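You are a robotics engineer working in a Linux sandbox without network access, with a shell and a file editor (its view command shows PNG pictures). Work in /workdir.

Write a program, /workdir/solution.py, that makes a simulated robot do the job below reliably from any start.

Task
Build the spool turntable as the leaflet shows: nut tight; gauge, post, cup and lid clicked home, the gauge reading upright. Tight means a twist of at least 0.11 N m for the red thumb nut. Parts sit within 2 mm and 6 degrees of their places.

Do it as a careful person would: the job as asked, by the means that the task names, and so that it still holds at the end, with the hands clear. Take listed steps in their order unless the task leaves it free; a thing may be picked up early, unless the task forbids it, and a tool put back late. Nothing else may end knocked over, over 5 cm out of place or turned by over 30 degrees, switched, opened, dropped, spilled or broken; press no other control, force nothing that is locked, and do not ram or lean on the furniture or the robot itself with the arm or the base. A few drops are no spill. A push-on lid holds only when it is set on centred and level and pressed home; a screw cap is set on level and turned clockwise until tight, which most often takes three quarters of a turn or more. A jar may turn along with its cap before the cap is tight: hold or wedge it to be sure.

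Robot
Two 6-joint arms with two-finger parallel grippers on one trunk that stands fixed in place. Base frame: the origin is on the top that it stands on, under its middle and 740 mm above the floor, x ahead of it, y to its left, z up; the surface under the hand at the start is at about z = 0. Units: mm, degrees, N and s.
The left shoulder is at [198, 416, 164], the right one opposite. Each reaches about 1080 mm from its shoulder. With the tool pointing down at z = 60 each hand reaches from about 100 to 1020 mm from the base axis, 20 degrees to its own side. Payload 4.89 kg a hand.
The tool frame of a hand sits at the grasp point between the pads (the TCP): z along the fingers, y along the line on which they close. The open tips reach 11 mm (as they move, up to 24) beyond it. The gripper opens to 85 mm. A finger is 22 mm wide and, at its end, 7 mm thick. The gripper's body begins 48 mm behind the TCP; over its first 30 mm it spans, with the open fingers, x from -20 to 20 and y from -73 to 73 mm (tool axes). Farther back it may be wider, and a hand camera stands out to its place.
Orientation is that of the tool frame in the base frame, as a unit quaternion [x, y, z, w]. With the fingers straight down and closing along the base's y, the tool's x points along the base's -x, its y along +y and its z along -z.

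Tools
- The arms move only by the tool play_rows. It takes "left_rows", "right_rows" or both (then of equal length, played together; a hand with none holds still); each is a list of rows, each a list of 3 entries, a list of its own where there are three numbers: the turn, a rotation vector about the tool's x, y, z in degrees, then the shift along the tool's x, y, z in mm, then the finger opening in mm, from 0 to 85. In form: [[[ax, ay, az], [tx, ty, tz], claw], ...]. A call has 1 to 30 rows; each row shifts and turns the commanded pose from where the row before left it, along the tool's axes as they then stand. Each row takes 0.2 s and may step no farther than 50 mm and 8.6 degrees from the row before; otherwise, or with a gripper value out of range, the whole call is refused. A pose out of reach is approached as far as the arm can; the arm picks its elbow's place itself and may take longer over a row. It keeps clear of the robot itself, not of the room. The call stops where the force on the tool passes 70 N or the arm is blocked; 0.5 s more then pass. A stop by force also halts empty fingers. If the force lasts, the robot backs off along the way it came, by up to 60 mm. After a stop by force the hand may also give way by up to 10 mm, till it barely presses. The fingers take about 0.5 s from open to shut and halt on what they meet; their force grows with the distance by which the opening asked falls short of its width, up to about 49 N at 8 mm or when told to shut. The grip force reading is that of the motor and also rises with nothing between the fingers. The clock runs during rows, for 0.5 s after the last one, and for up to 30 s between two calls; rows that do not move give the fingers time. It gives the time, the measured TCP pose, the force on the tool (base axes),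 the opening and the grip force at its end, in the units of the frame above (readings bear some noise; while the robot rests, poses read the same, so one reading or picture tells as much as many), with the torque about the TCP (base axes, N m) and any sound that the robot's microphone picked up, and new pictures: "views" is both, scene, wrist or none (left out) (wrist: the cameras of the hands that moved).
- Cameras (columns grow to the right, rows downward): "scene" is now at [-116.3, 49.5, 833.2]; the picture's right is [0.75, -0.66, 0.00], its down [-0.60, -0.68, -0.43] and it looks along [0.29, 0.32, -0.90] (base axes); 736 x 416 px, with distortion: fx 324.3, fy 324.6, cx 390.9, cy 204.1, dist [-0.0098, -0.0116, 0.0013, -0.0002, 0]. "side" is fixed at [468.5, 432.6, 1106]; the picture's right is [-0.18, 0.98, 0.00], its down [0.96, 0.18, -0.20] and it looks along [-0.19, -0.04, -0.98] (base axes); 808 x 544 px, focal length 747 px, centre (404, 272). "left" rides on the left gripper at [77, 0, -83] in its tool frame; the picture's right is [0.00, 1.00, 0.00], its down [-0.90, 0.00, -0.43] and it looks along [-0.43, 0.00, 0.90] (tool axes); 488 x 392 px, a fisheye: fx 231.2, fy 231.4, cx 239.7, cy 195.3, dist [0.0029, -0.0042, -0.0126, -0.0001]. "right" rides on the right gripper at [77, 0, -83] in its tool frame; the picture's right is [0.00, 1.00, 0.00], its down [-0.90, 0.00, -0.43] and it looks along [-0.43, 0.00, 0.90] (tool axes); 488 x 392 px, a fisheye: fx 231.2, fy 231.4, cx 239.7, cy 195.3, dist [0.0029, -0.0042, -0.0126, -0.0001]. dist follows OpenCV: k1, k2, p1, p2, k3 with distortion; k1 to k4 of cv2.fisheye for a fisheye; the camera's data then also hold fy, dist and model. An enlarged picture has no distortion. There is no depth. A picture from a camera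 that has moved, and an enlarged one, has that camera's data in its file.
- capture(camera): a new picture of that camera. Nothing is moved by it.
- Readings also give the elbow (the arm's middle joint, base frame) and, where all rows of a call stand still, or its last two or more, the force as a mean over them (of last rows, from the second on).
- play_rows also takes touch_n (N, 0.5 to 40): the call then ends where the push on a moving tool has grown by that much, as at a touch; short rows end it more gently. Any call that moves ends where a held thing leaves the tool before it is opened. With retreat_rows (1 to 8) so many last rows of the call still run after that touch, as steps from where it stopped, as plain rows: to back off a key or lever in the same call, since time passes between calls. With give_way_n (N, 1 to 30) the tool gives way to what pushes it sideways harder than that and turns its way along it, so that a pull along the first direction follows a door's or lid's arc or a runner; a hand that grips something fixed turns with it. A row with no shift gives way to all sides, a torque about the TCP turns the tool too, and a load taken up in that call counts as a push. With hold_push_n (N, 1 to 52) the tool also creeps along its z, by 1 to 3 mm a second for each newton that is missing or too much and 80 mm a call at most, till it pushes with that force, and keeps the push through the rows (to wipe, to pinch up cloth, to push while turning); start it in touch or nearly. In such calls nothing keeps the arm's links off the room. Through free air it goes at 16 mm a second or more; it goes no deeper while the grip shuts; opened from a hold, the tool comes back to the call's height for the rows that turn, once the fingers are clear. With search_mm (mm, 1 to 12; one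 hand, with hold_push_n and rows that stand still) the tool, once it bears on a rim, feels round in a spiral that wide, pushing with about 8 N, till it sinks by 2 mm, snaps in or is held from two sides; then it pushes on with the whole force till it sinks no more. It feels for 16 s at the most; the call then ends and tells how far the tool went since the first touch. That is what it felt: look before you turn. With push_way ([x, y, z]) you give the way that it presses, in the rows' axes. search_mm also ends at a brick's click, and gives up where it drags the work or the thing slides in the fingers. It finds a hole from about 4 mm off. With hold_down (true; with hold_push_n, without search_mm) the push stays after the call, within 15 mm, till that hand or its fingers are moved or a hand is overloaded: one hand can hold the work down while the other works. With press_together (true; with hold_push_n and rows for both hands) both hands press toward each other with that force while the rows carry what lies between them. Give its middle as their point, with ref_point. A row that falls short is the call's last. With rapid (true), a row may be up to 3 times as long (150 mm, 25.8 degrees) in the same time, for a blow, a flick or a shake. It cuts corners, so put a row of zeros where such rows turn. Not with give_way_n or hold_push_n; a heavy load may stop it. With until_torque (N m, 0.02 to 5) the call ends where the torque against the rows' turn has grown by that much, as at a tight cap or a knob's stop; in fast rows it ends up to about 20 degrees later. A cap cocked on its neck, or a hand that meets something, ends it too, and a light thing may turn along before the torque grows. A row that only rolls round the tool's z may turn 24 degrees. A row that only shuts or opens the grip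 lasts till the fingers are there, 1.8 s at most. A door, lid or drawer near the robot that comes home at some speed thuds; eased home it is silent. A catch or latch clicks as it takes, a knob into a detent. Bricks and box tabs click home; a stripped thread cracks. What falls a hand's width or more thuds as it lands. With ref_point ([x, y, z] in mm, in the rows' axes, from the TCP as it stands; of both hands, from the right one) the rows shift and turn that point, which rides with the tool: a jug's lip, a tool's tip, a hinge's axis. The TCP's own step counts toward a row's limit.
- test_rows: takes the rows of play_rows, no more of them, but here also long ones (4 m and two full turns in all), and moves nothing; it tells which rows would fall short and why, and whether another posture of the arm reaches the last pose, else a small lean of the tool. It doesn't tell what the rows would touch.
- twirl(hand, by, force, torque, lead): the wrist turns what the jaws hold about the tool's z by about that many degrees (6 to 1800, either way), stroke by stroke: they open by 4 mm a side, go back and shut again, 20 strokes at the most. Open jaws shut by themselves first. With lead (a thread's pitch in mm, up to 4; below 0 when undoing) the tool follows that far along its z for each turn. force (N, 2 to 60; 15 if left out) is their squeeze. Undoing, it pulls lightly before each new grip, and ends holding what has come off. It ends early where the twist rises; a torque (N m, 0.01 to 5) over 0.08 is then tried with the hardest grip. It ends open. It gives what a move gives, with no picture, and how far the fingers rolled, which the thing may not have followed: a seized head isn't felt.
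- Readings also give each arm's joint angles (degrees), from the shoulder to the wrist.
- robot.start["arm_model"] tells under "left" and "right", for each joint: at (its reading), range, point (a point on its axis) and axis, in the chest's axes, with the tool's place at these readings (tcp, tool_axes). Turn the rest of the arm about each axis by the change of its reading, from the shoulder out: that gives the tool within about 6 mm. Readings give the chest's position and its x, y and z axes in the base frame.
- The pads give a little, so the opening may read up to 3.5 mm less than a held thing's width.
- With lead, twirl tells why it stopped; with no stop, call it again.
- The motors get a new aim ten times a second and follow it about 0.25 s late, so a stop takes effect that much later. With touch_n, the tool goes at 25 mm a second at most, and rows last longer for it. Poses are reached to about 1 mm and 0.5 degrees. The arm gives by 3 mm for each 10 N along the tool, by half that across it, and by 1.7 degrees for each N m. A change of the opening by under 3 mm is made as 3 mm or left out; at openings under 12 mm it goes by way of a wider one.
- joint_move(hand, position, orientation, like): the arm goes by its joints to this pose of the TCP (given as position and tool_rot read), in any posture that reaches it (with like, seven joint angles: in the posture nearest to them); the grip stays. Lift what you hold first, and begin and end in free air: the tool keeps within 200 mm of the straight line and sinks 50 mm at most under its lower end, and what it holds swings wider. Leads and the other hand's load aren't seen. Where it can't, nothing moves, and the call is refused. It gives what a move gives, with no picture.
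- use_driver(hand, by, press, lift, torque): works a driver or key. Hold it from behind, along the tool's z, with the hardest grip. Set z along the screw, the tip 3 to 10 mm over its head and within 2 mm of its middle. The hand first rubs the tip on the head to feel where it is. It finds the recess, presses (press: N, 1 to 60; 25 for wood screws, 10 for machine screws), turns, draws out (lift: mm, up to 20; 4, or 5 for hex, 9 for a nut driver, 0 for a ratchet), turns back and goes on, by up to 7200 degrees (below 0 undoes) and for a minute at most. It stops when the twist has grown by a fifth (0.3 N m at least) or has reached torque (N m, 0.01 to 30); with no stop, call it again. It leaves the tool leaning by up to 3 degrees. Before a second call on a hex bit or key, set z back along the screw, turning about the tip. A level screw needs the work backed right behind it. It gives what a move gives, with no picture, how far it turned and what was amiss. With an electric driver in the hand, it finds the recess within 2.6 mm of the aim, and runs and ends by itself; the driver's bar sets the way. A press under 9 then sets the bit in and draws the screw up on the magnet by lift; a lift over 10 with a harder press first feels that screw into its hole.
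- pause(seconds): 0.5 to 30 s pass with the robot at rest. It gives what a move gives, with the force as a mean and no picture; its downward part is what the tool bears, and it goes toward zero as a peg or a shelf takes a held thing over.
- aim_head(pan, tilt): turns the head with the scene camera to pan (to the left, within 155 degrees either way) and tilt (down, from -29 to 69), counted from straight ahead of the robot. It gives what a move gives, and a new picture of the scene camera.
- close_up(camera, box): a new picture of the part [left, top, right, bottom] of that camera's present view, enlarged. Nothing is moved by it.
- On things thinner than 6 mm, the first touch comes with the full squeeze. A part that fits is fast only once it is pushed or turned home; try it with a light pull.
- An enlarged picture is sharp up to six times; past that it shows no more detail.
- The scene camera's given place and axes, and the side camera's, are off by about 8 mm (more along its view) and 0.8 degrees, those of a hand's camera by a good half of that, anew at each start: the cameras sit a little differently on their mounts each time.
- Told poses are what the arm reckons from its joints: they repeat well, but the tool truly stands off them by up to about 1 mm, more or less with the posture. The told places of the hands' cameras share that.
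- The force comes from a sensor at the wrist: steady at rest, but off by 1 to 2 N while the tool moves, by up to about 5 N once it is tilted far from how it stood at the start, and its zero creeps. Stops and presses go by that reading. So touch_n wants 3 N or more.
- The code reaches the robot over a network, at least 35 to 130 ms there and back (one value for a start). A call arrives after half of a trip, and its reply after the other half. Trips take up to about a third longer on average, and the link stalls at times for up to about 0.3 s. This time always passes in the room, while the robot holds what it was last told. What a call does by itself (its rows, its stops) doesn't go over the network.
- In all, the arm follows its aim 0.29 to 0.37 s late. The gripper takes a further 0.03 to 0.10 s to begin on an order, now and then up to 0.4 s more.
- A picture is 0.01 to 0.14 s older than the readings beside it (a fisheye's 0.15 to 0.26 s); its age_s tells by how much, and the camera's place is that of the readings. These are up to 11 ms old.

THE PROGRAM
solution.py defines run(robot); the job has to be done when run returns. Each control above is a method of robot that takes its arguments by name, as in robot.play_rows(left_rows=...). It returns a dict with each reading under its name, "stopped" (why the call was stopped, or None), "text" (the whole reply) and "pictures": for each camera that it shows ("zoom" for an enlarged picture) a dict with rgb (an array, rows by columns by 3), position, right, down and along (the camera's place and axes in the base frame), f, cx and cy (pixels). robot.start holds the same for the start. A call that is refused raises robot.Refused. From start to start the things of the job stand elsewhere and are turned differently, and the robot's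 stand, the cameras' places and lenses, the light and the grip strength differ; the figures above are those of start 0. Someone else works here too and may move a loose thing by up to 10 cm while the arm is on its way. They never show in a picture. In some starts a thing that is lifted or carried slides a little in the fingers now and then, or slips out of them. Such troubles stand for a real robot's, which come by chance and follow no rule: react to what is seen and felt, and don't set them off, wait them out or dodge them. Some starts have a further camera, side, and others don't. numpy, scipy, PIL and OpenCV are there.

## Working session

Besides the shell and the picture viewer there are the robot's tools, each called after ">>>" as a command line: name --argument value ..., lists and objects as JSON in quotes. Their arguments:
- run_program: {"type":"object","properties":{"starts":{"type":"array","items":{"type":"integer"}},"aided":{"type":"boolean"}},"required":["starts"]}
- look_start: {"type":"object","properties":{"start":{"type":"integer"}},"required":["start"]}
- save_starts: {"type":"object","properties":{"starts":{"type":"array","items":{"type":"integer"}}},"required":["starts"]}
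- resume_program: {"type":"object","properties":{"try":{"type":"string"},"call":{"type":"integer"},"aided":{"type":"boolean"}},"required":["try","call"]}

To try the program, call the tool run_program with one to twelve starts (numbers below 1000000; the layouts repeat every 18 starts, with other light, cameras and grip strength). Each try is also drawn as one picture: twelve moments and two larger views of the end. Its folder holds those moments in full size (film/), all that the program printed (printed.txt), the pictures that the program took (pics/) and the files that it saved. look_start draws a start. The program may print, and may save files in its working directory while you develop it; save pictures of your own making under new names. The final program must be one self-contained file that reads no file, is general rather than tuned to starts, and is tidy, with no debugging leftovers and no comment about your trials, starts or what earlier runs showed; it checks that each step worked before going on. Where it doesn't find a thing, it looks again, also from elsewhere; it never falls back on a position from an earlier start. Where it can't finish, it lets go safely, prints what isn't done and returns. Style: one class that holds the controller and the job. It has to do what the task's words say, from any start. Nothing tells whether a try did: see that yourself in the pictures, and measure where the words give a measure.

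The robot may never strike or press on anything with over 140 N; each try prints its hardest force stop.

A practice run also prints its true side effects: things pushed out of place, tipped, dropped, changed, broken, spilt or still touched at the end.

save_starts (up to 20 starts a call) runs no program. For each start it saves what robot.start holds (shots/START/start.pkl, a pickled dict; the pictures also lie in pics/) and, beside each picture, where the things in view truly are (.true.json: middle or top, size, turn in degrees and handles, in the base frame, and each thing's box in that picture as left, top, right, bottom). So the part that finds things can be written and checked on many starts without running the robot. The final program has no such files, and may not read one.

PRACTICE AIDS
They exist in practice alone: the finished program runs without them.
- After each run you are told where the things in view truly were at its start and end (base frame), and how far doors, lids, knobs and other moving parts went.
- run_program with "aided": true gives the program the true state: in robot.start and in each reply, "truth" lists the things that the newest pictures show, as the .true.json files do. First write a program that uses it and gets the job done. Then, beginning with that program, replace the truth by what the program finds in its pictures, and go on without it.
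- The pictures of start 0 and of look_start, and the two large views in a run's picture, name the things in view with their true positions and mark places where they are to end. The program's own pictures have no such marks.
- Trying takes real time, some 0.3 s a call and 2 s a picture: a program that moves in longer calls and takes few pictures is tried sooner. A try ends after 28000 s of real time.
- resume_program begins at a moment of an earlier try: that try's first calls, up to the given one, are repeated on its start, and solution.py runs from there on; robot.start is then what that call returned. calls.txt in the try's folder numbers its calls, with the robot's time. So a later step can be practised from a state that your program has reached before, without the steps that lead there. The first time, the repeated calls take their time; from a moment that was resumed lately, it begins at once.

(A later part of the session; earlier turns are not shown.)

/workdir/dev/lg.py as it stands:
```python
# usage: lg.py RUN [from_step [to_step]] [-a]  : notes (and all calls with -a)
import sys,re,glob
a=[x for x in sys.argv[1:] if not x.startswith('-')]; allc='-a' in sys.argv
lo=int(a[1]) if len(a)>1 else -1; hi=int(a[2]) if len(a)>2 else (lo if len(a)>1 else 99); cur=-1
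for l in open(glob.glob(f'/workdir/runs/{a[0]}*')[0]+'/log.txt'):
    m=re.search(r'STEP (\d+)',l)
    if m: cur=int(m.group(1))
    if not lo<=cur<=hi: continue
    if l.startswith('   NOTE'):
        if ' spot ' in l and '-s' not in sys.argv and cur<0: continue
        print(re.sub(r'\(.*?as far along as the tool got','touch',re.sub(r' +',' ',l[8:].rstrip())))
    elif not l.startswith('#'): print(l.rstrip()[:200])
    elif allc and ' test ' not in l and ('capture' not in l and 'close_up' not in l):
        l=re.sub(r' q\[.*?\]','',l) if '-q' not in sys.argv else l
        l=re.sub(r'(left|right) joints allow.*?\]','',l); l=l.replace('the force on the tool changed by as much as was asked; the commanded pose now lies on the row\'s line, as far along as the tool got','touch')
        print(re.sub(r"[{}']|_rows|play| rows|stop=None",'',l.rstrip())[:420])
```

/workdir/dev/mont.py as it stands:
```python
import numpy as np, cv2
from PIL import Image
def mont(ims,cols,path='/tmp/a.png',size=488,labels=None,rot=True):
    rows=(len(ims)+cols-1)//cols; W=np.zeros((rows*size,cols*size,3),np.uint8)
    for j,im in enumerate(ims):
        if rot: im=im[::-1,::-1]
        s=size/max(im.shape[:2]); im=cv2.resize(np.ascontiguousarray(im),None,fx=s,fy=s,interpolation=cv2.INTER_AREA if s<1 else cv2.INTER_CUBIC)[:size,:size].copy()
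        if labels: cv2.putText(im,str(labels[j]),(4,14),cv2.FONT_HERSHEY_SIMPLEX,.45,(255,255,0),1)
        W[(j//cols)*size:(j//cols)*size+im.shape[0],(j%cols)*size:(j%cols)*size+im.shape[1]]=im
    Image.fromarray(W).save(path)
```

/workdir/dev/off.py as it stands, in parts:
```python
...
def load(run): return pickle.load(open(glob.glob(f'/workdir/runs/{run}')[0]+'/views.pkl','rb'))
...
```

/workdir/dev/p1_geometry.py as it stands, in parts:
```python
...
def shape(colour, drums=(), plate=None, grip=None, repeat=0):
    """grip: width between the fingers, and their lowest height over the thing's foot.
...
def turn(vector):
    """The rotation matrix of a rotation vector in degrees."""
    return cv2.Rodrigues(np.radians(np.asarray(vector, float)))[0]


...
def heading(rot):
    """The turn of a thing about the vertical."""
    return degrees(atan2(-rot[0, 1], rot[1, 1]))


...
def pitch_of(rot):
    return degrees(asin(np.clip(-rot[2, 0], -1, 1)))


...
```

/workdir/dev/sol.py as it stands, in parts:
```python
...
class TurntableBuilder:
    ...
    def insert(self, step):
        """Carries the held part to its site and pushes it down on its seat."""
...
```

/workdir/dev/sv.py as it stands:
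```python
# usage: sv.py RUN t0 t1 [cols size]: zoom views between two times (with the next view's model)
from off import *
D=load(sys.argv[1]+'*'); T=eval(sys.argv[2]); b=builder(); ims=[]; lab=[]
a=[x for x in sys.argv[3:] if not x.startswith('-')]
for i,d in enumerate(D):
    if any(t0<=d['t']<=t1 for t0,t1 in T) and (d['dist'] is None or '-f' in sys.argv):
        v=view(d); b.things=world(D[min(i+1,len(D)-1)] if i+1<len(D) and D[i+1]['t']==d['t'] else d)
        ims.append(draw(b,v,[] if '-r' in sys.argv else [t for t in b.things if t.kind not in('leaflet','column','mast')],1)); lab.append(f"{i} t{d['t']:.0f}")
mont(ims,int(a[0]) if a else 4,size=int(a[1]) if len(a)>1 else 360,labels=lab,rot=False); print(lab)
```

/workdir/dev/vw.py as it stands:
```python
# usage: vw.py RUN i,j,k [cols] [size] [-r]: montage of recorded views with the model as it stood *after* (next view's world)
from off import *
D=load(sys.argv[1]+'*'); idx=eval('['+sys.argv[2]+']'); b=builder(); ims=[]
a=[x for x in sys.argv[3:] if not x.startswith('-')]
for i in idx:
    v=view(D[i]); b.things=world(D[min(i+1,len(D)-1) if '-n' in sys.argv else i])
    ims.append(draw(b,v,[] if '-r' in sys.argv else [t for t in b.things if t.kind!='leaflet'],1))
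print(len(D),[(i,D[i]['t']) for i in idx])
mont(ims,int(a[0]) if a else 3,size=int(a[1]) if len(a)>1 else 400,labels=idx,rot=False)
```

View /tmp/a1.png

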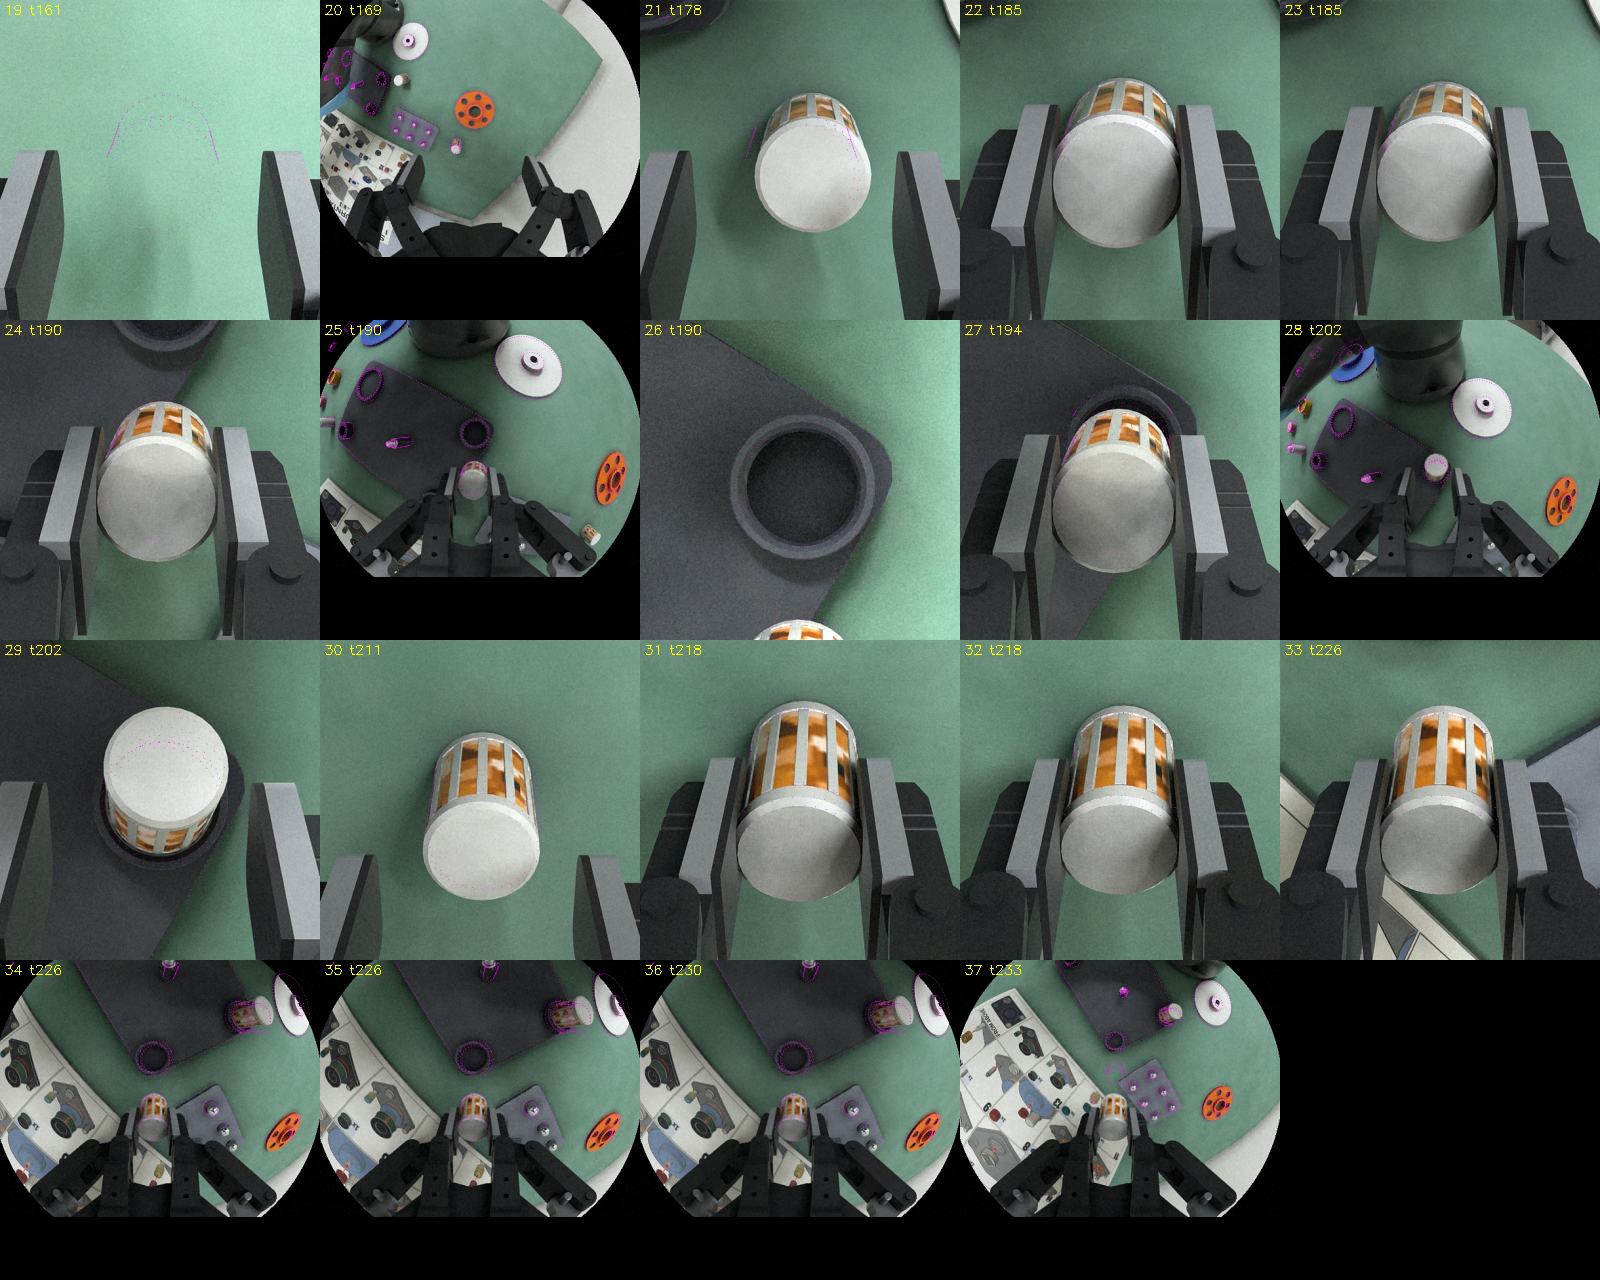

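View /tmp/a2.png

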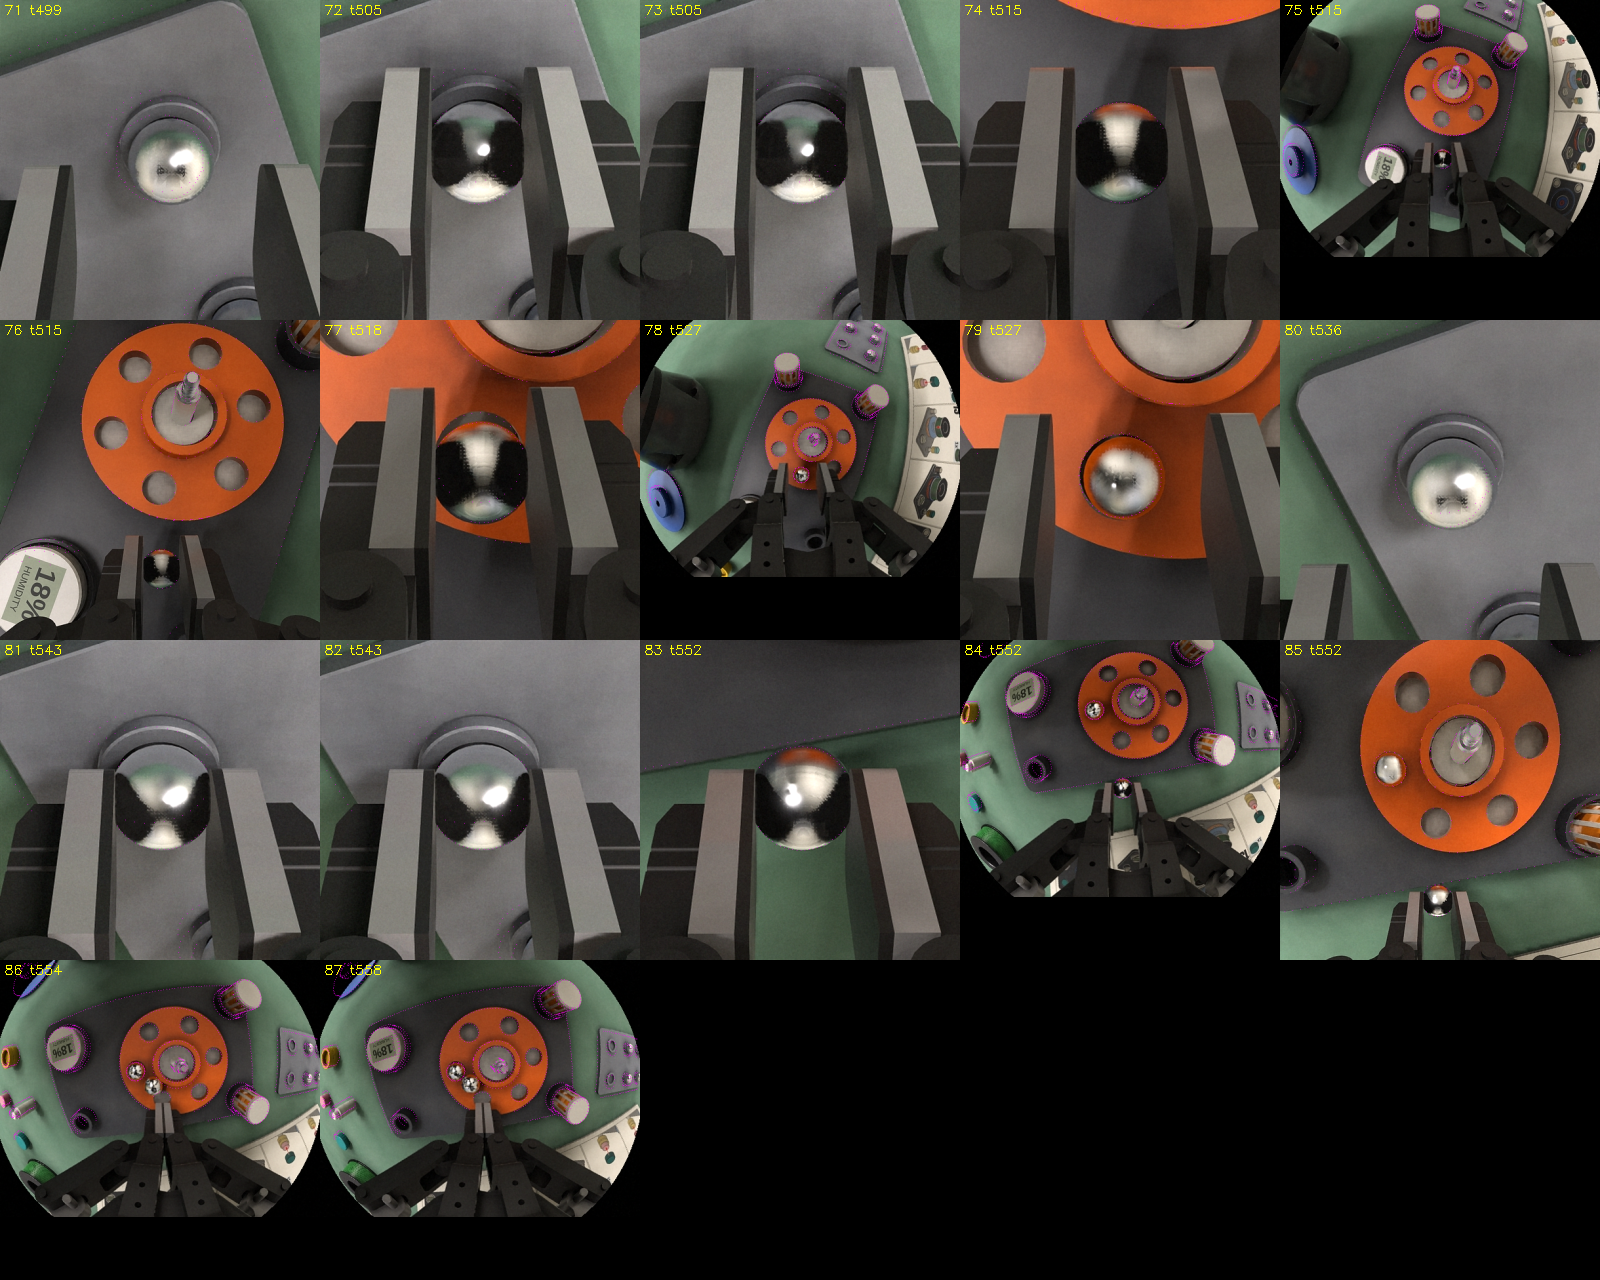

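```bash
cd /workdir/dev; python3 lg.py 026_start117 -1 4 -a | cut -c1-300 | grep -B7 -m1 -A3 "stops so far"; for r in 108 109 110 111 112 113 114 115 116 117 118 119; do echo $r; python3 lg.py 026_start$r -1 | grep mount | cut -c1-200; done; python3 lg.py 026_start119 -1 | grep calib; python3 sv.py 026_start110 "[(430,456)]" 3 400 -f
```

```text
#241 440s STEP 4 cage
#241 440s plan cage (105, -10) 5.67
#243 447.1  left: 30, claw 52.0 -> [103.3, 786.2, 57.1] F[-0.9, -0.6, 0.2] T[0.11, -0.12, 0.02] w52.4 g0.1   | stops so far: 1, the hardest at 70 N
#244 448.0  left: 1, claw 52.0 -> [103.3, 786.1, 57.1] F[-1.0, -0.6, 0.3] T[0.1, -0.13, 0.02] w52.4 g0.1   | stops so far: 1, the hardest at 70 N
#245 449.5  left: 4, claw 52.0 -> [103.6, 786.0, 55.4] F[-0.6, -0.4, 0.3] T[0.08, -0.07, 0.0] w52.4 g0.0   | stops so far: 1, the hardest at 70 N
#246 450s sight cage 0.87 [0.59 1.67 0. ] 4.59
108
#36 67s mount [ 1.06 1.2 0.77 0.02 -0.1 0.18 -0.37 2.61 -0.26 -65.29] [0.06 0.12 0.11 0.07 0.07 0.11]
#73 138s mount [ 0.46 -1.18 2.04 -0.05 0. -0.03 0.26 -0.06 0.52 35.97] [0.07 0.06 0.08 0.09 0.13 0.11]
109
#33 58s mount [ -0.2 -0.18 -0.14 0.26 0.99 -0.4 0.14 4.88 -0.06 -82.66] [0.05 0.05 0.11 0.1 0.07 0.08]
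#70 127s mount [ -4.15 -1.19 0.04 0.28 -0.2 -0.15 3.62 0.15 0.61 -11.81] [0.05 0.07 0.1 0.08 0.1 0.11]
110
#33 58s mount [ 1.66 -1.36 2.83 -0.18 0.23 -0.21 0.2 1.45 -0.78 -100.06] [0.05 0.07 0.07 0.05 0.06 0.09]
#70 126s mount [-7.14 3.1 7.34 -0.04 0.23 -0.41 3.41 7.05 0.04 2.32] [0.06 0.13 0.07 0.09 0.08 0.09]
111
#33 58s mount [ -5.34 1.32 6.25 0.05 -0.07 -0.06 7.6 3.51 -0.18 -81.33] [0.06 0.09 0.05 0.06 0.05 0.09]
#70 126s mount [-2.35 3.95 5.75 0.16 -0.65 0.05 0.24 2.13 -0.19 19.14] [0.05 0.05 0.07 0.26 0.14 0.09]
112
#35 67s mount [ -8.03 -4.49 10.47 0.19 0.22 0.23 11.04 3.04 -0.21 -75.41] [0.06 0.18 0.08 0.07 0.1 0.06]
#72 140s mount [-6.71 0.24 11.78 0.32 -0.15 -0.22 5.32 2.45 -0.12 43.28] [0.1 0.1 0.12 0.13 0.09 0.1 ]
113
#33 57s mount [ 4.34 1.2 -1.05 -0.23 -0.34 -0.39 -1.23 -0.14 0.38 -83.37] [0.04 0.04 0.09 0.09 0.04 0.04]
#70 126s mount [ 2.82 2.91 -4.57 -0.05 0.73 -0.98 -1.82 5.26 0.27 38.36] [0.07 0.11 0.07 0.12 0.12 0.07]
114
#33 59s mount [ -1.46 -0.46 2.1 0.42 0.42 0.04 -1.32 2.78 -0.38 -39.24] [0.04 0.04 0.04 0.07 0.08 0.06]
#70 128s mount [ 0.62 -1.35 4.57 0.43 0.08 -0.45 -3.82 -1.31 0.38 30.89] [0.09 0.05 0.09 0.09 0.14 0.14]
115
#33 61s mount [ 2.65 4.64 -6.82 -0.21 -0.45 0.16 -0.53 2.14 0.76 -78.18] [0.05 0.03 0.05 0.06 0.06 0.05]
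#70 129s mount [-1.52 0.28 2.99 -0.4 -0.75 0.85 4.99 0.41 0.03 -4.79] [0.1 0.08 0.06 0.09 0.09 0.09]
116
#36 67s mount [ -4.62 4.18 1.59 0.23 -0.81 0.76 4.43 1.59 -0.16 -92.02] [0.04 0.1 0.08 0.05 0.14 0.08]
#72 135s mount [ 0.76 -0.58 4.66 0.29 -0.14 0.03 -3.12 -1.51 0.12 22.78] [0.07 0.07 0.12 0.21 0.13 0.06]
117
#22 44s mount [ -0.2 0.03 -5.18 0.27 -0.03 -0.02 1.66 -6.63 -0.06 -45.34] [0.04]
#45 83s mount [ -1.07 -1.1 -4.05 -0.27 -0.48 0.37 4.63 -5.21 -0.31 -58.07] [0.07 0.12 0.1 0.2 0.07 0.04]
#81 150s mount [-5.43 -5.33 3.6 -0.18 0.38 -0.32 7.37 1.1 0.74 4.61] [0.08 0.09 0.09 0.1 0.16 0.06]
118
#21 43s mount [ -0.11 0.02 -0.21 0.28 0.12 0.05 4.49 5.55 -0.03 -76.98] [0.04]
#42 75s mount [ 1.61 5.83 1.33 -0.14 -0.08 0.42 -6.95 -0.36 -0.72 -77.18] [0.04 0.05 0.1 0.07 0.08 0.2 ]
#79 144s mount [-2.35 0.79 1.29 0. 0.1 -0.33 1.01 3.21 -0.33 22.14] [0.07 0.08 0.06 0.09 0.14 0.09]
119
#35 59s mount [ 0.12 5.51 1.34 -0.06 -0.71 -0.21 0.88 1.36 0.24 -31.88] [0.05 0.15 0.06 0.08 0.09 0.09]
#75 131s mount [ 4. 1.43 -3.33 -0.27 0.7 -0.75 -3.81 5.02 0.06 16.73] [0.07 0.09 0.1 0.16 0.36 0.14]
#20 40s calibrate 0.79 [237.47 55.14 1.32] -31.94
#23 44s calibrate 0.79 [239.89 54. 0.31] -31.98
#26 48s calibrate 0.81 [237.93 60.31 -0.37] -31.97
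#29 51s calibrate 0.79 [235. 56.2 0.09] -31.99
#32 56s calibrate 0.75 [235.23 56.15 0.53] -31.37
#35 59s calibrate 0.77 [235.51 55.81 0.2 ] -31.6
#60 112s calibrate 0.83 [174.73 781.83 -3.9 ] 15.81
#63 116s calibrate 0.86 [173.18 783.12 -1.18] 15.91
#66 120s calibrate 0.8 [170.44 782.77 -0.23] 16.06
#69 123s calibrate 0.77 [169.61 780.39 -0.02] 15.95
#72 127s calibrate 0.73 [169.99 780.82 0.25] 17.26
#75 131s calibrate 0.79 [169.8 779.9 0.5] 16.94
['66 t433', '67 t443', '68 t453']
```

View /tmp/a.png

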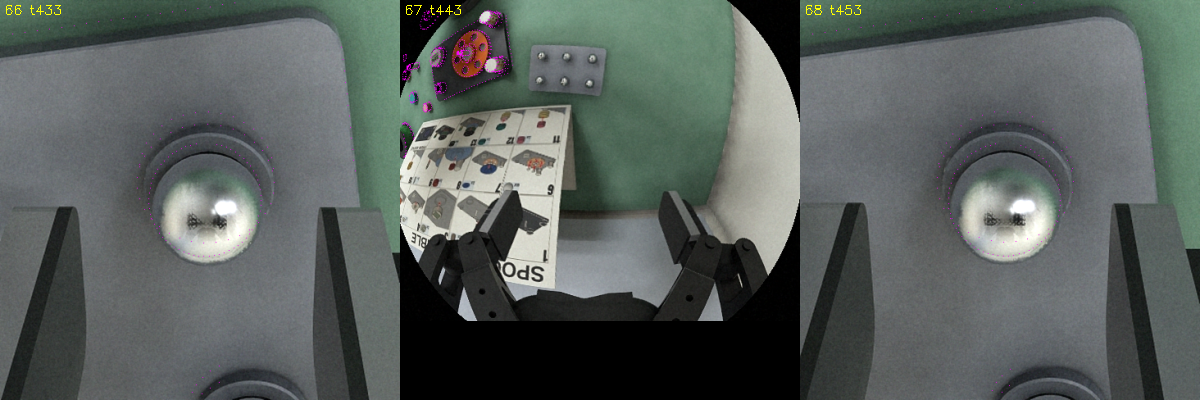

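```bash
cd /workdir/dev; python3 lg.py 026_start117 3 -a | cut -c1-420 | sed 's/push_way: \[[^]]*\]//' | tail -32; python3 lg.py 026_start117 -1 | cut -c1-150; python3 lg.py 026_start118 -1 | head -5
```

```text
#217 401s held [-7.16 0.04 30.56]
#218 401s in hand 0.78 [-0.33 0.07 1.02] [0. 0. 0.] [-0. 0. -0.] 29.6
#220 409.3  left: 30, claw 0.0 -> [337.2, 494.2, 103.8] F[-1.6, 0.6, -0.9] T[-0.08, -0.21, 0.06] w29.6 g43.9   | stops so far: 1, the hardest at 70 N
#221 410.9  left: 4, claw 0.0 -> [337.2, 494.3, 103.7] F[-1.5, 0.7, -0.9] T[-0.1, -0.2, 0.07] w29.6 g44.2   | stops so far: 1, the hardest at 70 N
#222 411s in hand 0.73 [-0.33 0.07 1.02] [ 0.08 -0.06 -0.1 ] [-0. -0.62 0. ] 29.6
#223 411s base 0.54 [-0.5 -0.87 -0.18] [273.28 414.69 0. ] -93.51
#224 411s support 0.49 [-0.32 0.12 -0.12] [273.46 415. 0. ] -93.51
#226 414.7  left: 13, claw 0.0 -> [277.9, 441.8, 104.1] F[-0.7, 0.7, -0.5] T[-0.07, -0.1, 0.05] w29.6 g44.0   | stops so far: 1, the hardest at 70 N
#227 415s in hand 0.71 [-0.33 0.07 1.02] [ 0.16 -0.04 -0.46] [ 0. 0.73 -0. ] 29.6
#228 417.2  left: 8, claw 0.0, touch_n: 6 -> [278.1, 442.1, 85.8] F[-1.4, 0.7, 0.2] T[-0.06, -0.21, 0.11] w29.6 g43.3   | stops so far: 1, the hardest at 70 N
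#229 418.7  left: 4, claw 0.0 -> [278.1, 442.1, 85.8] F[-1.3, 0.7, 0.2] T[-0.06, -0.19, 0.1] w29.6 g43.6   | stops so far: 1, the hardest at 70 N
#229 419s over [ 14.57 -0.54 -39.82] [-0.02 0.43 -0.01]
#230 420.2  left: 17, claw 0.0, touch_n: 5 -> [277.2, 442.5, 80.4] F[-1.7, 0.3, -0.7] T[0.04, -0.17, 0.03] w29.6 g43.9 stop=stopped in row 5 (left hand): touch  | stops so far: 1, the hardest at 70 N | stopped in row 5 (left hand): touch
#230 420s lowered stopped in row 5 touch 36.5 [-1.7 0.3 -0.7]
#231 422.5  left: 8, claw 0.0, hold_push_n: 8,  -> [277.6, 442.8, 71.0] F[-4.3, 3.7, 1.2] T[-0.05, -0.12, 0.07] w29.6 g43.7   | stops so far: 1, the hardest at 70 N
#231 422s pressed 8 {} 9.4 [-4.3 3.7 1.2] False
#232 424.9  left: 8, claw 0.0, hold_push_n: 8,  -> [277.5, 442.7, 64.2] F[-4.3, 3.0, 1.2] T[0.04, -0.14, 0.04] w29.6 g44.1   | stops so far: 1, the hardest at 70 N
#232 425s pressed 8 {} 6.8 [-4.3 3. 1.2] False
#233 427.2  left: 8, claw 0.0, hold_push_n: 8,  -> [277.6, 442.8, 57.2] F[-4.9, 2.7, 1.6] T[0.03, -0.17, 0.05] w29.6 g43.7   | stops so far: 1, the hardest at 70 N
#233 427s pressed 8 {} 7.0 [-4.9 2.7 1.6] False
#234 429.5  left: 8, claw 0.0, hold_push_n: 8,  -> [277.5, 442.7, 50.5] F[-3.8, 3.4, 1.5] T[0.04, -0.14, 0.03] w29.6 g43.8   | stops so far: 1, the hardest at 70 N
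#234 430s pressed 8 {} 6.7 [-3.8 3.4 1.5] False
#235 431.9  left: 8, claw 0.0, hold_push_n: 12,  -> [277.6, 442.8, 43.9] F[-7.0, 2.3, 10.9] T[-0.25, -0.16, 0.1] w29.6 g43.8   | stops so far: 1, the hardest at 70 N
#235 432s pressed 12 {} 6.6 [-7. 2.3 10.9] False
#236 434.2  left: 8, claw 0.0, hold_push_n: 12,  -> [277.7, 442.8, 43.8] F[-6.9, 0.2, 14.2] T[0.09, 0.05, 0.16] w29.6 g43.8   | stops so far: 1, the hardest at 70 N
#236 434s pressed 12 {} 0.1 [-6.9 0.2 14.2] False
#236 434s inserted -0.08 False
#237 436.1  left: 3, claw 37.0 -> [277.7, 442.8, 43.7] F[-1.2, 0.1, 0.2] T[0.01, -0.18, 0.05] w37.6 g0.0   | stops so far: 1, the hardest at 70 N
#238 438.1  left: 6, claw 37.0 -> [277.4, 441.2, 65.2] F[-1.1, 0.2, -0.9] T[-0.02, -0.13, 0.04] w37.6 g0.0   | stops so far: 1, the hardest at 70 N
#239 439.6  left: 4, claw 37.0 -> [277.8, 443.2, 69.3] F[-1.1, 0.2, -0.8] T[-0.03, -0.14, 0.03] w37.6 g0.0   | stops so far: 1, the hardest at 70 N
#240 440s base 0.52 [0.44 0.72 0.17] [272.63 415.23 0. ] -93.81
#241 440s placed 0.62 [-0.53 0.06 0.83] [-0.39 -0.08 -0.06]
#18 38s calibrate 0.71 [126.31 32.42 -4.78] -45.36
#22 44s calibrate 0.01 [124.13 21. -0.71] -45.06
#22 44s mount [ -0.2 0.03 -5.18 0.27 -0.03 -0.02 1.66 -6.63 -0.06 -45.34] [0.04]
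#30 61s calibrate 0.71 [117.18 -41.69 -4.93] -57.51
#33 66s calibrate 0.74 [117.8 -39.52 0.94] -57.62
#36 72s calibrate 0.74 [120.13 -40. -0.45] -57.55
#39 75s calibrate 0.71 [119.9 -40.3 -0.36] -57.48
#42 78s calibrate 0.69 [120.62 -40.49 -0.07] -56.22
#45 83s calibrate 0.7 [120.56 -40.73 -0.68] -57.69
#45 83s mount [ -1.07 -1.1 -4.05 -0.27 -0.48 0.37 4.63 -5.21 -0.31 -58.07] [0.07 0.12 0.1 0.2 0.07 0.04]
#66 130s calibrate 0.92 [100.27 779.9 4.26] 4.19
#69 134s calibrate 0.94 [ 99.47 780.8 1.63] 4.15
#72 138s calibrate 0.88 [103.71 781.13 -0.16] 4.27
#75 142s calibrate 0.86 [104.68 785.82 0.29] 4.35
#78 146s calibrate 0.84 [104.32 785.56 0.77] 3.72
#81 150s calibrate 0.88 [104.85 785.61 0.79] 4.47
#81 150s mount [-5.43 -5.33 3.6 -0.18 0.38 -0.32 7.37 1.1 0.74 4.61] [0.08 0.09 0.09 0.1 0.16 0.06]
#81 150s STEP 0 pod
#85 169s base 0.47 [4.11 0.04 1.1 ] [272.12 414.97 0. ] -93.62
#85 169s plan pod (75, -10) 5.87
#90 180s sight pod 0.68 [1.06 2.21 0. ] -0.0
#94 187s grip pod 25.6 43.4 [-0.5 0.2 0.4] [0.1 1.02 0.42]
#95 187s sight pod 0.62 [-0.12 0.3 0. ] -0.0
#95 187s held [-4.85 -0.18 44.7 ]
#96 187s in hand 0.62 [ 0.58 -0.04 -1.07] [0. 0. 0.] [-0. -0. -0.] 25.6
#100 195s in hand 0.6 [ 0.58 -0.04 -1.07] [ 0.03 0.02 -0.07] [ 0. 0.03 -0. ] 25.6
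#101 195s base 0.52 [-1. 0.51 -0.18] [273.02 415.67 0. ] -93.65
#102 195s support 0.46 [-0.47 -0.29 -0.08] [273.54 415.48 0. ] -93.65
#105 199s in hand 0.6 [ 0.58 -0.04 -1.07] [-0.09 0.04 0.33] [-0. -0.14 0. ] 25.6
#106 201s over [ 2.55 0.36 -15.09] [0. 0. 0.]
#107 203s lowered None 0.21 [-0.1 0.2 -0.4]
#107 203s inserted 0.21 False
#110 207s base 0.53 [0.34 0.47 0.06] [273.11 415.87 0. ] -93.83
#111 207s placed 0.53 [ 0.39 -0.08 -0.61] [ 0.16 -0. -0.19]
#111 207s STEP 1 pod
#111 207s plan pod (90, 0) 4.11
#115 215s sight pod 0.68 [1.23 0.23 0. ] -0.0
#119 222s grip pod 25.2 44.2 [ 0.3 0.1 -0.1] [-0.21 0.56 0.56]
#120 222s sight pod 0.6 [-0.24 0.22 0. ] -0.0
#120 222s held [ 0.27 -0.16 43.46]
#121 222s in hand 0.52 [ 0.05 -0.03 0.19] [0. 0. 0.] [-0. -0. 0.] 25.2
#125 231s in hand 0.53 [ 0.05 -0.03 0.19] [ 0.04 0.02 -0.11] [-0. 0.02 -0. ] 25.2
#126 231s base 0.55 [ 1.11 -1.95 -0.01] [273.55 413.67 0. ] -93.82
#127 231s support 0.46 [-0.33 0.64 0. ] [273.38 414.37 0. ] -93.82
#130 235s in hand 0.56 [ 0.05 -0.03 0.19] [ 0.2 0.03 -0.28] [-0. -0.06 -0. ] 25.2
#131 236s over [ -0.01 0.11 -15.7 ] [0. 0. 0.]
#132 239s lowered None -0.1 [ 0. -0.4 1.9]
#132 239s inserted -0.1 False
#135 242s base 0.52 [ 0.2 -0.05 0. ] [273.26 414.21 0. ] -93.66
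#136 242s placed 0.63 [-0.36 0.08 -0.72] [-0.79 0.06 0.09]
#136 242s STEP 2 gauge
#151 278s base 0.41 [0.96 0.67 0.08] [272.11 413.98 0. ] -95.04
#151 278s plan gauge (60, 10) -575.41
#156 288s sight gauge 0.01 [5.75 2.81 0. ] -66.26
#161 299s spot gauge 0.64 [117.63 -41.1 0. ]
#161 299s plan gauge (30, -10) -3.73
#166 311s sight gauge 0.64 [2.69 0.42 0. ] -58.03
#170 318s grip gauge 42.0 43.6 [0. 0.1 0.4] [-0.48 -0.09 0.24]
#171 318s sight gauge 0.59 [-0.17 0.05 0. ] -57.96
#171 318s held [-4.23 0.05 32.67]
#172 318s in hand 0.59 [-0.05 0.03 -0.32] [0. 0. 0.] [ 0. 0. -0.] 42.0
#176 329s in hand 0.58 [-0.05 0.03 -0.32] [ 0.01 -0.02 -0.04] [ 0. 0.04 -0. ] 42.0
#177 329s base 0.39 [0.09 0.29 0.02] [272.05 414.28 0. ] -95.05
#178 329s support 0.49 [-0.27 0.67 -0.05] [272.4 414.91 0. ] -95.05
#182 334s in hand 0.61 [-0.05 0.03 -0.32] [ 0.07 -0.02 -0.08] [ 0. -0.06 -0. ] 42.0
#183 336s over [ 2.28 0.12 -11.07] [0. 0. 0.]
#184 338s lowered stopped in row 6 touch 1.2 [-0.4 -0.2 0.7]
#185 340s pressed 12 {} 0.2 [-2.1 -3.7 11.1] False
#186 342s pressed 25 {} 0.1 [-4. -7.8 25.2] False
#186 342s inserted 0.91 False
#193 355s pressed 36 {} 1.2 [-0.1 -1.2 1.6] True
#193 355s pushed [ 0.36 2.16 -0.58] True
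#195 357s base 0.47 [ 0.13 -1.3 0.03] [272.11 413.64 0. ] -94.92
#196 357s placed 0.54 [-0.03 0.55 -0.43] [-0.16 1.4 -0.95]
#196 357s STEP 3 race
#208 385s base 0.58 [-0.15 1.36 -0.04] [272.3 414.99 0. ] -93.67
#208 385s plan race (105, -20) 6.75
#212 394s sight race 0.78 [-1.97 1.48 0. ] -0.0
#216 401s grip race 29.6 43.6 [-1.3 -0.2 0.7] [ 0.15 -0.76 0.63]
#217 401s sight race 0.72 [ 0.03 -0.19 0. ] -0.0
#217 401s held [-7.16 0.04 30.56]
#218 401s in hand 0.78 [-0.33 0.07 1.02] [0. 0. 0.] [-0. 0. -0.] 29.6
#222 411s in hand 0.73 [-0.33 0.07 1.02] [ 0.08 -0.06 -0.1 ] [-0. -0.62 0. ] 29.6
#223 411s base 0.54 [-0.5 -0.87 -0.18] [273.28 414.69 0. ] -93.51
#224 411s support 0.49 [-0.32 0.12 -0.12] [273.46 415. 0. ] -93.51
#227 415s in hand 0.71 [-0.33 0.07 1.02] [ 0.16 -0.04 -0.46] [ 0. 0.73 -0. ] 29.6
#229 419s over [ 14.57 -0.54 -39.82] [-0.02 0.43 -0.01]
#230 420s lowered stopped in row 5 touch 36.5 [-1.7 0.3 -0.7]
#231 422s pressed 8 {} 9.4 [-4.3 3.7 1.2] False
#232 425s pressed 8 {} 6.8 [-4.3 3. 1.2] False
#233 427s pressed 8 {} 7.0 [-4.9 2.7 1.6] False
#234 430s pressed 8 {} 6.7 [-3.8 3.4 1.5] False
#235 432s pressed 12 {} 6.6 [-7. 2.3 10.9] False
#236 434s pressed 12 {} 0.1 [-6.9 0.2 14.2] False
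#236 434s inserted -0.08 False
#240 440s base 0.52 [0.44 0.72 0.17] [272.63 415.23 0. ] -93.81
#241 440s placed 0.62 [-0.53 0.06 0.83] [-0.39 -0.08 -0.06]
#241 440s STEP 4 cage
#241 440s plan cage (105, -10) 5.67
#246 450s sight cage 0.87 [0.59 1.67 0. ] 4.59
#250 456s grip cage 40.0 43.3 [-0.6 -0.1 -0.1] [-0.17 0.25 0.38]
#251 456s sight cage 0.85 [-0.03 -0.17 0. ] 4.68
#251 456s held [-2.97 -0.1 31.82]
#252 456s in hand 0.86 [-0.08 0.07 0.17] [0. 0. 0.] [-0. 0. 0.] 40.0
#257 473s in hand 0.79 [-0.08 0.07 0.17] [-0.07 -0.02 0.04] [-0. 0.3 0. ] 40.0
#258 473s base 0.53 [-0.25 -1.2 -0.05] [273.01 414.06 0. ] -93.58
#259 473s support 0.74 [-0.85 0.25 -0.14] [275.4 439.36 12. ] -93.58
#262 476s in hand 0.8 [-0.08 0.07 0.17] [ 0.03 0. -0.03] [-0. 0.17 0. ] 40.0
#264 482s over [ 1.64 0.19 -13.41] [ 0.61 -0.16 0.1 ]
#265 483s lowered stopped in row 3 touch 11.0 [0.1 0.3 1.2]
#266 485s pressed 8 {} 0.0 [-1.3 -0.5 7.2] False
#267 489s pressed 8 {'search_mm': 3} 11.1 [-0.3 0.1 1. ] False
#267 489s inserted -0.13 False
#270 492s base 0.59 [0.45 0.65 0.07] [272.49 414.65 0. ] -93.7
#271 492s placed 0.77 [-0.38 -0.07 0.21] [-0.49 -0.26 0.06]
#271 492s STEP 5 ball
#271 492s plan ball (60, 0) 6.86
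#274 499s sight ball 0.45 [-1.52 1.73 0. ] -0.0
#278 505s grip ball 16.0 44.1 [0.3 0. 1. ] [ 0.17 -0.55 -0.14]
#279 505s sight ball 0.54 [ 0.21 -0.45 0. ] -0.0
#279 505s held [-5.1 0.02 29.26]
#280 505s in hand 0.54 [-0.51 0.04 0.96] [ 0. -0. 0.] [ 0. 0. -0.] 16.0
#284 515s in hand 0.55 [-0.51 0.04 0.96] [-2.31 0.07 2.97] [ 0. 0. -0.] 16.0
#284 515s SLID
#285 515s base 0.57 [-0.38 -0.58 -0.22] [272.04 414.08 0. ] -93.64
#286 515s support 0.82 [-0.33 0.41 -0.19] [274.95 439.11 15. ] -93.53
#289 518s in hand 0.74 [-0.51 0.04 0.96] [ 2.4 -0.05 -3.44] [-0. -0. 0.] 16.0
#289 518s SLID
#291 522s over [ 4.77 -0.51 -8.15] [-0.05 0.51 -0.03]
#292 524s lowered None -1.05 [2. 1.8 0.5]
#292 524s inserted -1.05 False
#295 527s base 0.53 [ 0.78 -0.08 0.45] [271.72 414.92 0. ] -93.85
#296 527s placed 0.0 [-1.71 0.13 2.47] [ 5.79 0.54 -3.16]
#296 527s STEP 6 ball
#296 527s plan ball (60, 10) 5.87
#300 536s sight ball 0.53 [-1.71 0.94 0. ] -0.0
#304 543s grip ball 15.6 43.8 [0.9 0.5 0.6] [-0.08 0.27 0.62]
#305 543s sight ball 0.63 [0.11 0.33 0. ] -0.0
#305 543s held [ 5.96 -0.14 31. ]
#306 543s in hand 0.63 [-0.24 0.06 0.32] [0. 0. 0.] [-0. -0. -0.] 15.6
#310 552s in hand 0.51 [-0.24 0.06 0.32] [-1.97 0.07 2.49] [-0. -0. -0.] 15.6
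#310 552s SLID
#311 552s base 0.56 [-0.73 -0.82 -0.13] [272.23 413.94 0. ] -93.65
#312 552s support 0.78 [-0.07 -0.06 -0.01] [275.2 438.9 15. ] -93.58
Traceback (most recent call last):
  File "solution.py", line 1415, in run
    b.build()
    ~~~~~~~^^
  File "solution.py", line 1350, in build
    self.place(step)
    ~~~~~~~~~~^^^^^^
  File "solution.py", line 1321, in place
    short = self.insert(step)
  File "solution.py", line 1259, in insert
    pos, rot = self.take_aim(step)
               ~~~~~~~~~~~~~^^^^^^
  File "solution.py", line 1252, in take_aim
    self.travel(hand, pos + lift, rot)
    ~~~~~~~~~~~^^^^^^^^^^^^^^^^^^^^^^^
  File "solution.py", line 681, in travel
    return self.glide(hand, path, 16.0 if self.held else 45.0)
           ~~~~~~~~~~^^^^^^^^^^^^^^^^^^^^^^^^^^^^^^^^^^^^^^^^^
  File "solution.py", line 603, in glide
    raise RuntimeError(f"the {hand} hand was stopped: {stopped}")
RuntimeError: the left hand was stopped: stopped in row 7 (left hand): the held thing left the tool; the commanded pose is now the measured one

#314 554s after trouble left
#18 38s calibrate 0.79 [249.93 48.45 0.34] -77.02
#21 43s calibrate 0.01 [249.49 56.52 -5.87] -75.16
#21 43s mount [ -0.11 0.02 -0.21 0.28 0.12 0.05 4.49 5.55 -0.03 -76.98] [0.04]
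#27 55s calibrate 0.79 [318.66 89.95 0.58] -76.73
#30 60s calibrate 0.8 [318.42 89.63 -0.04] -76.7
```

```bash
cd /workdir/dev; python3 lg.py 026_start117 2 -a | sed 's/push_way: \[[^]]*\]//' | grep -E "^#19[0-4] " | cut -c1-420; grep -h "hardest\|side eff" -r /workdir/runs/026_start117/*.txt | sort | uniq -c | sort -rn | head -0; ls /workdir/runs/026_start117; for r in 108 111 113 114 116 118 115; do python3 lg.py 026_start$r 2 99 | grep -E "pressed (25|36|52)|pushed" | cut -c1-80 | tr '\n' ';'; echo; done
```

```text
#190 349.6  right: 3, claw 30.0 -> [231.6, 341.9, 69.6] F[0.0, -0.2, -0.3] T[0.02, 0.01, -0.01] w30.4 g0.0 
#191 351.2  right: 4, claw 30.0 -> [223.0, 343.0, 69.5] F[0.1, 0.2, 0.4] T[-0.03, 0.0, 0.01] w30.4 g0.0 
#192 353.5  right: 8, claw 30.0, touch_n: 5 -> [223.1, 343.5, 54.8] F[-0.3, 0.1, 1.9] T[-0.01, -0.03, 0.02] w30.4 g0.0 
#193 355.2  right: 8, claw 30.0, hold_push_n: 36,  -> [223.7, 345.4, 53.6] F[-0.1, -1.2, 1.6] T[0.03, -0.06, -0.02] w30.0 g0.1 stop=stopped in row 6 (right hand): the force on the tool passed its limit at 70 N (the readings are from after the stop); the commanded pose is now the measured one  | heard: snap | stops so far: 1, the hardest at 70 N
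#193 355s pressed 36 {} 1.2 [-0.1 -1.2 1.6] True
#193 355s pushed [ 0.36 2.16 -0.58] True
#194 356.9  right: 5, claw 30.0 -> [223.6, 345.2, 74.0] F[-0.2, -0.2, -0.6] T[0.04, -0.02, -0.01] w30.0 g0.1   | stops so far: 1, the hardest at 70 N
calls.txt
film
film.png
log.txt
pics
printed.txt
snaps.pkl
solution.py
views.pkl
#166 308s pressed 25 {} 0.2 [-4.2 -6.4 23.9] False;#173 322s pressed 36 {} 1.1 [ -4. -11.6 36.1] True;#173 322s pushed [-0.07 0.44 -0.34] True;
#164 292s pressed 25 {} 0.0 [-3.4 -7.1 24.4] False;#171 305s pressed 36 {} 1.4 [ -4.2 -10.2 35.3] True;#171 305s pushed [-0.69 -0.21 -0.22] True;
#170 303s pressed 25 {} 0.3 [-2.6 -8. 23.4] False;#177 317s pressed 36 {} 1.3 [ -3.9 -11.1 37.1] True;#177 317s pushed [-0.01 -0.12 -0.58] True;
#169 305s pressed 25 {} 0.2 [-3.5 -8.4 24.4] False;#176 319s pressed 36 {} 1.4 [ -3.7 -10.6 35.9] True;#176 319s pushed [-0.47 -0.14 0.08] True;
#170 312s pressed 25 {} 0.1 [-3. -9.1 25.4] False;#177 326s pressed 36 {} 1.1 [ -4.2 -10.5 35.4] True;#177 326s pushed [-0.14 -0.22 -0.25] True;
#183 335s pressed 25 {} 0.2 [-1.3 -5.6 26. ] False;#190 349s pressed 36 {} 1.4 [ -3.3 -10. 34.8] True;#190 349s pushed [-0. 0.05 -0.28] True;
#166 300s pressed 25 {} 1.2 [ 0. -1.1 23.4] True;#485 942s pressed 25 {} 0.9 [-1.2 -5.5 25.5] True;#515 988s pressed 25 {} 0.1 [-3.4 -7.5 25.2] False;#522 1002s pressed 36 {} 1.4 [-3.1 -8.1 34.7] True;#522 1002s pushed [ 0.37 0.19 -0.68] True;
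```

```bash
cd /workdir/dev; python3 lg.py 026_start119 -1 -a -q | grep -A12 "^#66 " | cut -c1-230; cat > /tmp/c.py <<'E'
import sys; sys.path.insert(0,'/workdir/dev')
from off import *
D=load('026_start119')
for i in range(12,19):
    d=D[i]; print(i,d['t'],d['pos'],round(heading(d['rot']@turn([0,180,0])),2),round(pitch_of(d['rot']),2),d['rot'][2,1].round(4), d['dist'] is None)
E
python3 /tmp/c.py; python3 vw.py 026_start119 13,14,15,16,17,18 6 260
```

```text
#66 120s calibrate 0.8 [170.44 782.77 -0.23] 16.06
#68 123.0  left: 12, claw 85.0 -> [187.0, 744.6, 98.4] F[-0.5, 1.5, 0.0] T[-0.22, -0.14, -0.07] w85.2 g0.0 q[-83.8, -14.3, 0.0, 151.2, 156.4, 100.2, 26.6] 
#69 123s calibrate 0.77 [169.61 780.39 -0.02] 15.95
#71 127.3  left: 17, claw 85.0 -> [145.8, 757.8, 97.6] F[-0.2, 0.5, 0.0] T[-0.04, -0.04, -0.03] w85.2 g0.0 q[-115.8, -20.6, 0.0, 149.1, 130.9, 68.1, -83.0] 
#72 127s calibrate 0.73 [169.99 780.82 0.25] 17.26
#74 130.6  left: 12, claw 85.0 -> [174.5, 775.0, 84.2] F[-0.7, 0.3, 0.1] T[-0.02, -0.12, 0.01] w85.2 g0.0 q[-93.4, -6.1, 0.0, 137.6, 131.3, 89.6, -96.2] 
#75 131s calibrate 0.79 [169.8 779.9 0.5] 16.94
#75 131s mount [ 4. 1.43 -3.33 -0.27 0.7 -0.75 -3.81 5.02 0.06 16.73] [0.07 0.09 0.1 0.16 0.36 0.14]
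#75 131s STEP 0 pod
#77 149.9  left: 30, claw 85.0 -> [281.3, 425.1, 147.6] F[0.6, 0.5, -0.3] T[-0.09, 0.08, -0.01] w85.2 g0.0 q[-29.7, -31.2, 0.0, 139.5, 95.2, 96.8, -27.8] 
#78 150.8  left: 1, claw 85.0 -> [281.3, 425.1, 147.6] F[0.7, 0.2, -0.1] T[-0.06, 0.09, -0.02] w85.2 g0.2 q[-29.7, -31.2, 0.0, 139.5, 95.2, 96.8, -27.8] 
#79 152.2  left: 4, claw 85.0 -> [280.8, 424.0, 146.7] F[0.4, -0.1, -0.2] T[0.02, 0.04, -0.05] w85.2 g0.0 q[-29.1, -30.8, 0.0, 139.5, 95.2, 97.1, -27.2] 
#80 152s base 0.37 [ 2.42 -0.97 0.66] [250.07 422.72 0. ] -95.05
12 112.0 [174.1 775.9 164.7] 72.02 0.04 -0.0033 True
13 115.8 [182.4 801.7  89.4] 72.48 -20.03 -0.0046 True
14 119.7 [174.  775.6  84. ] 147.23 -0.21 0.0039 True
15 123.0 [187.  744.6  98.4] 112.17 21.82 0.0019 True
16 127.3 [145.8 757.8  97.6] 32.35 21.91 -0.0042 True
17 130.6 [174.5 775.   84.2] -2.66 0.34 -0.0036 True
18 152.2 [280.8  424.   146.64] 1.1 -15.28 0.0001 False
38 [(13, 115.8), (14, 119.7), (15, 123.0), (16, 127.3), (17, 130.6), (18, 152.2)]
```

```bash
cd /workdir; cat > solution.py <<'E'
import numpy as np, cv2
def run(robot):
    print(robot.start['left_position'], robot.start['left_tool_rot'])
    P=[]
    for k in range(3):
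        p=robot.close_up(camera='left',box=[170,150,310,290])['pictures']['zoom']; P.append(p)
        r=robot.pause(seconds=0.5); print(r['left_position'], r['left_tool_rot'], p.get('age_s'), np.round(p['right'],4))
    g=[cv2.cvtColor(np.asarray(p['rgb']),cv2.COLOR_RGB2GRAY).astype('f4') for p in P]
    h=g[0].shape[0]
    for k in (1,2): print(h, [np.round(cv2.phaseCorrelate(g[0][a:a+h//2,b:b+h//2].copy(),g[k][a:a+h//2,b:b+h//2].copy(),cv2.createHanningWindow((h//2,h//2),cv2.CV_32F))[0],2).tolist() for a,b in ((0,0),(0,h//2),(h//4,h//4))], np.abs(g[0]-g[k]).mean())
E
```

```text
(no output)
```

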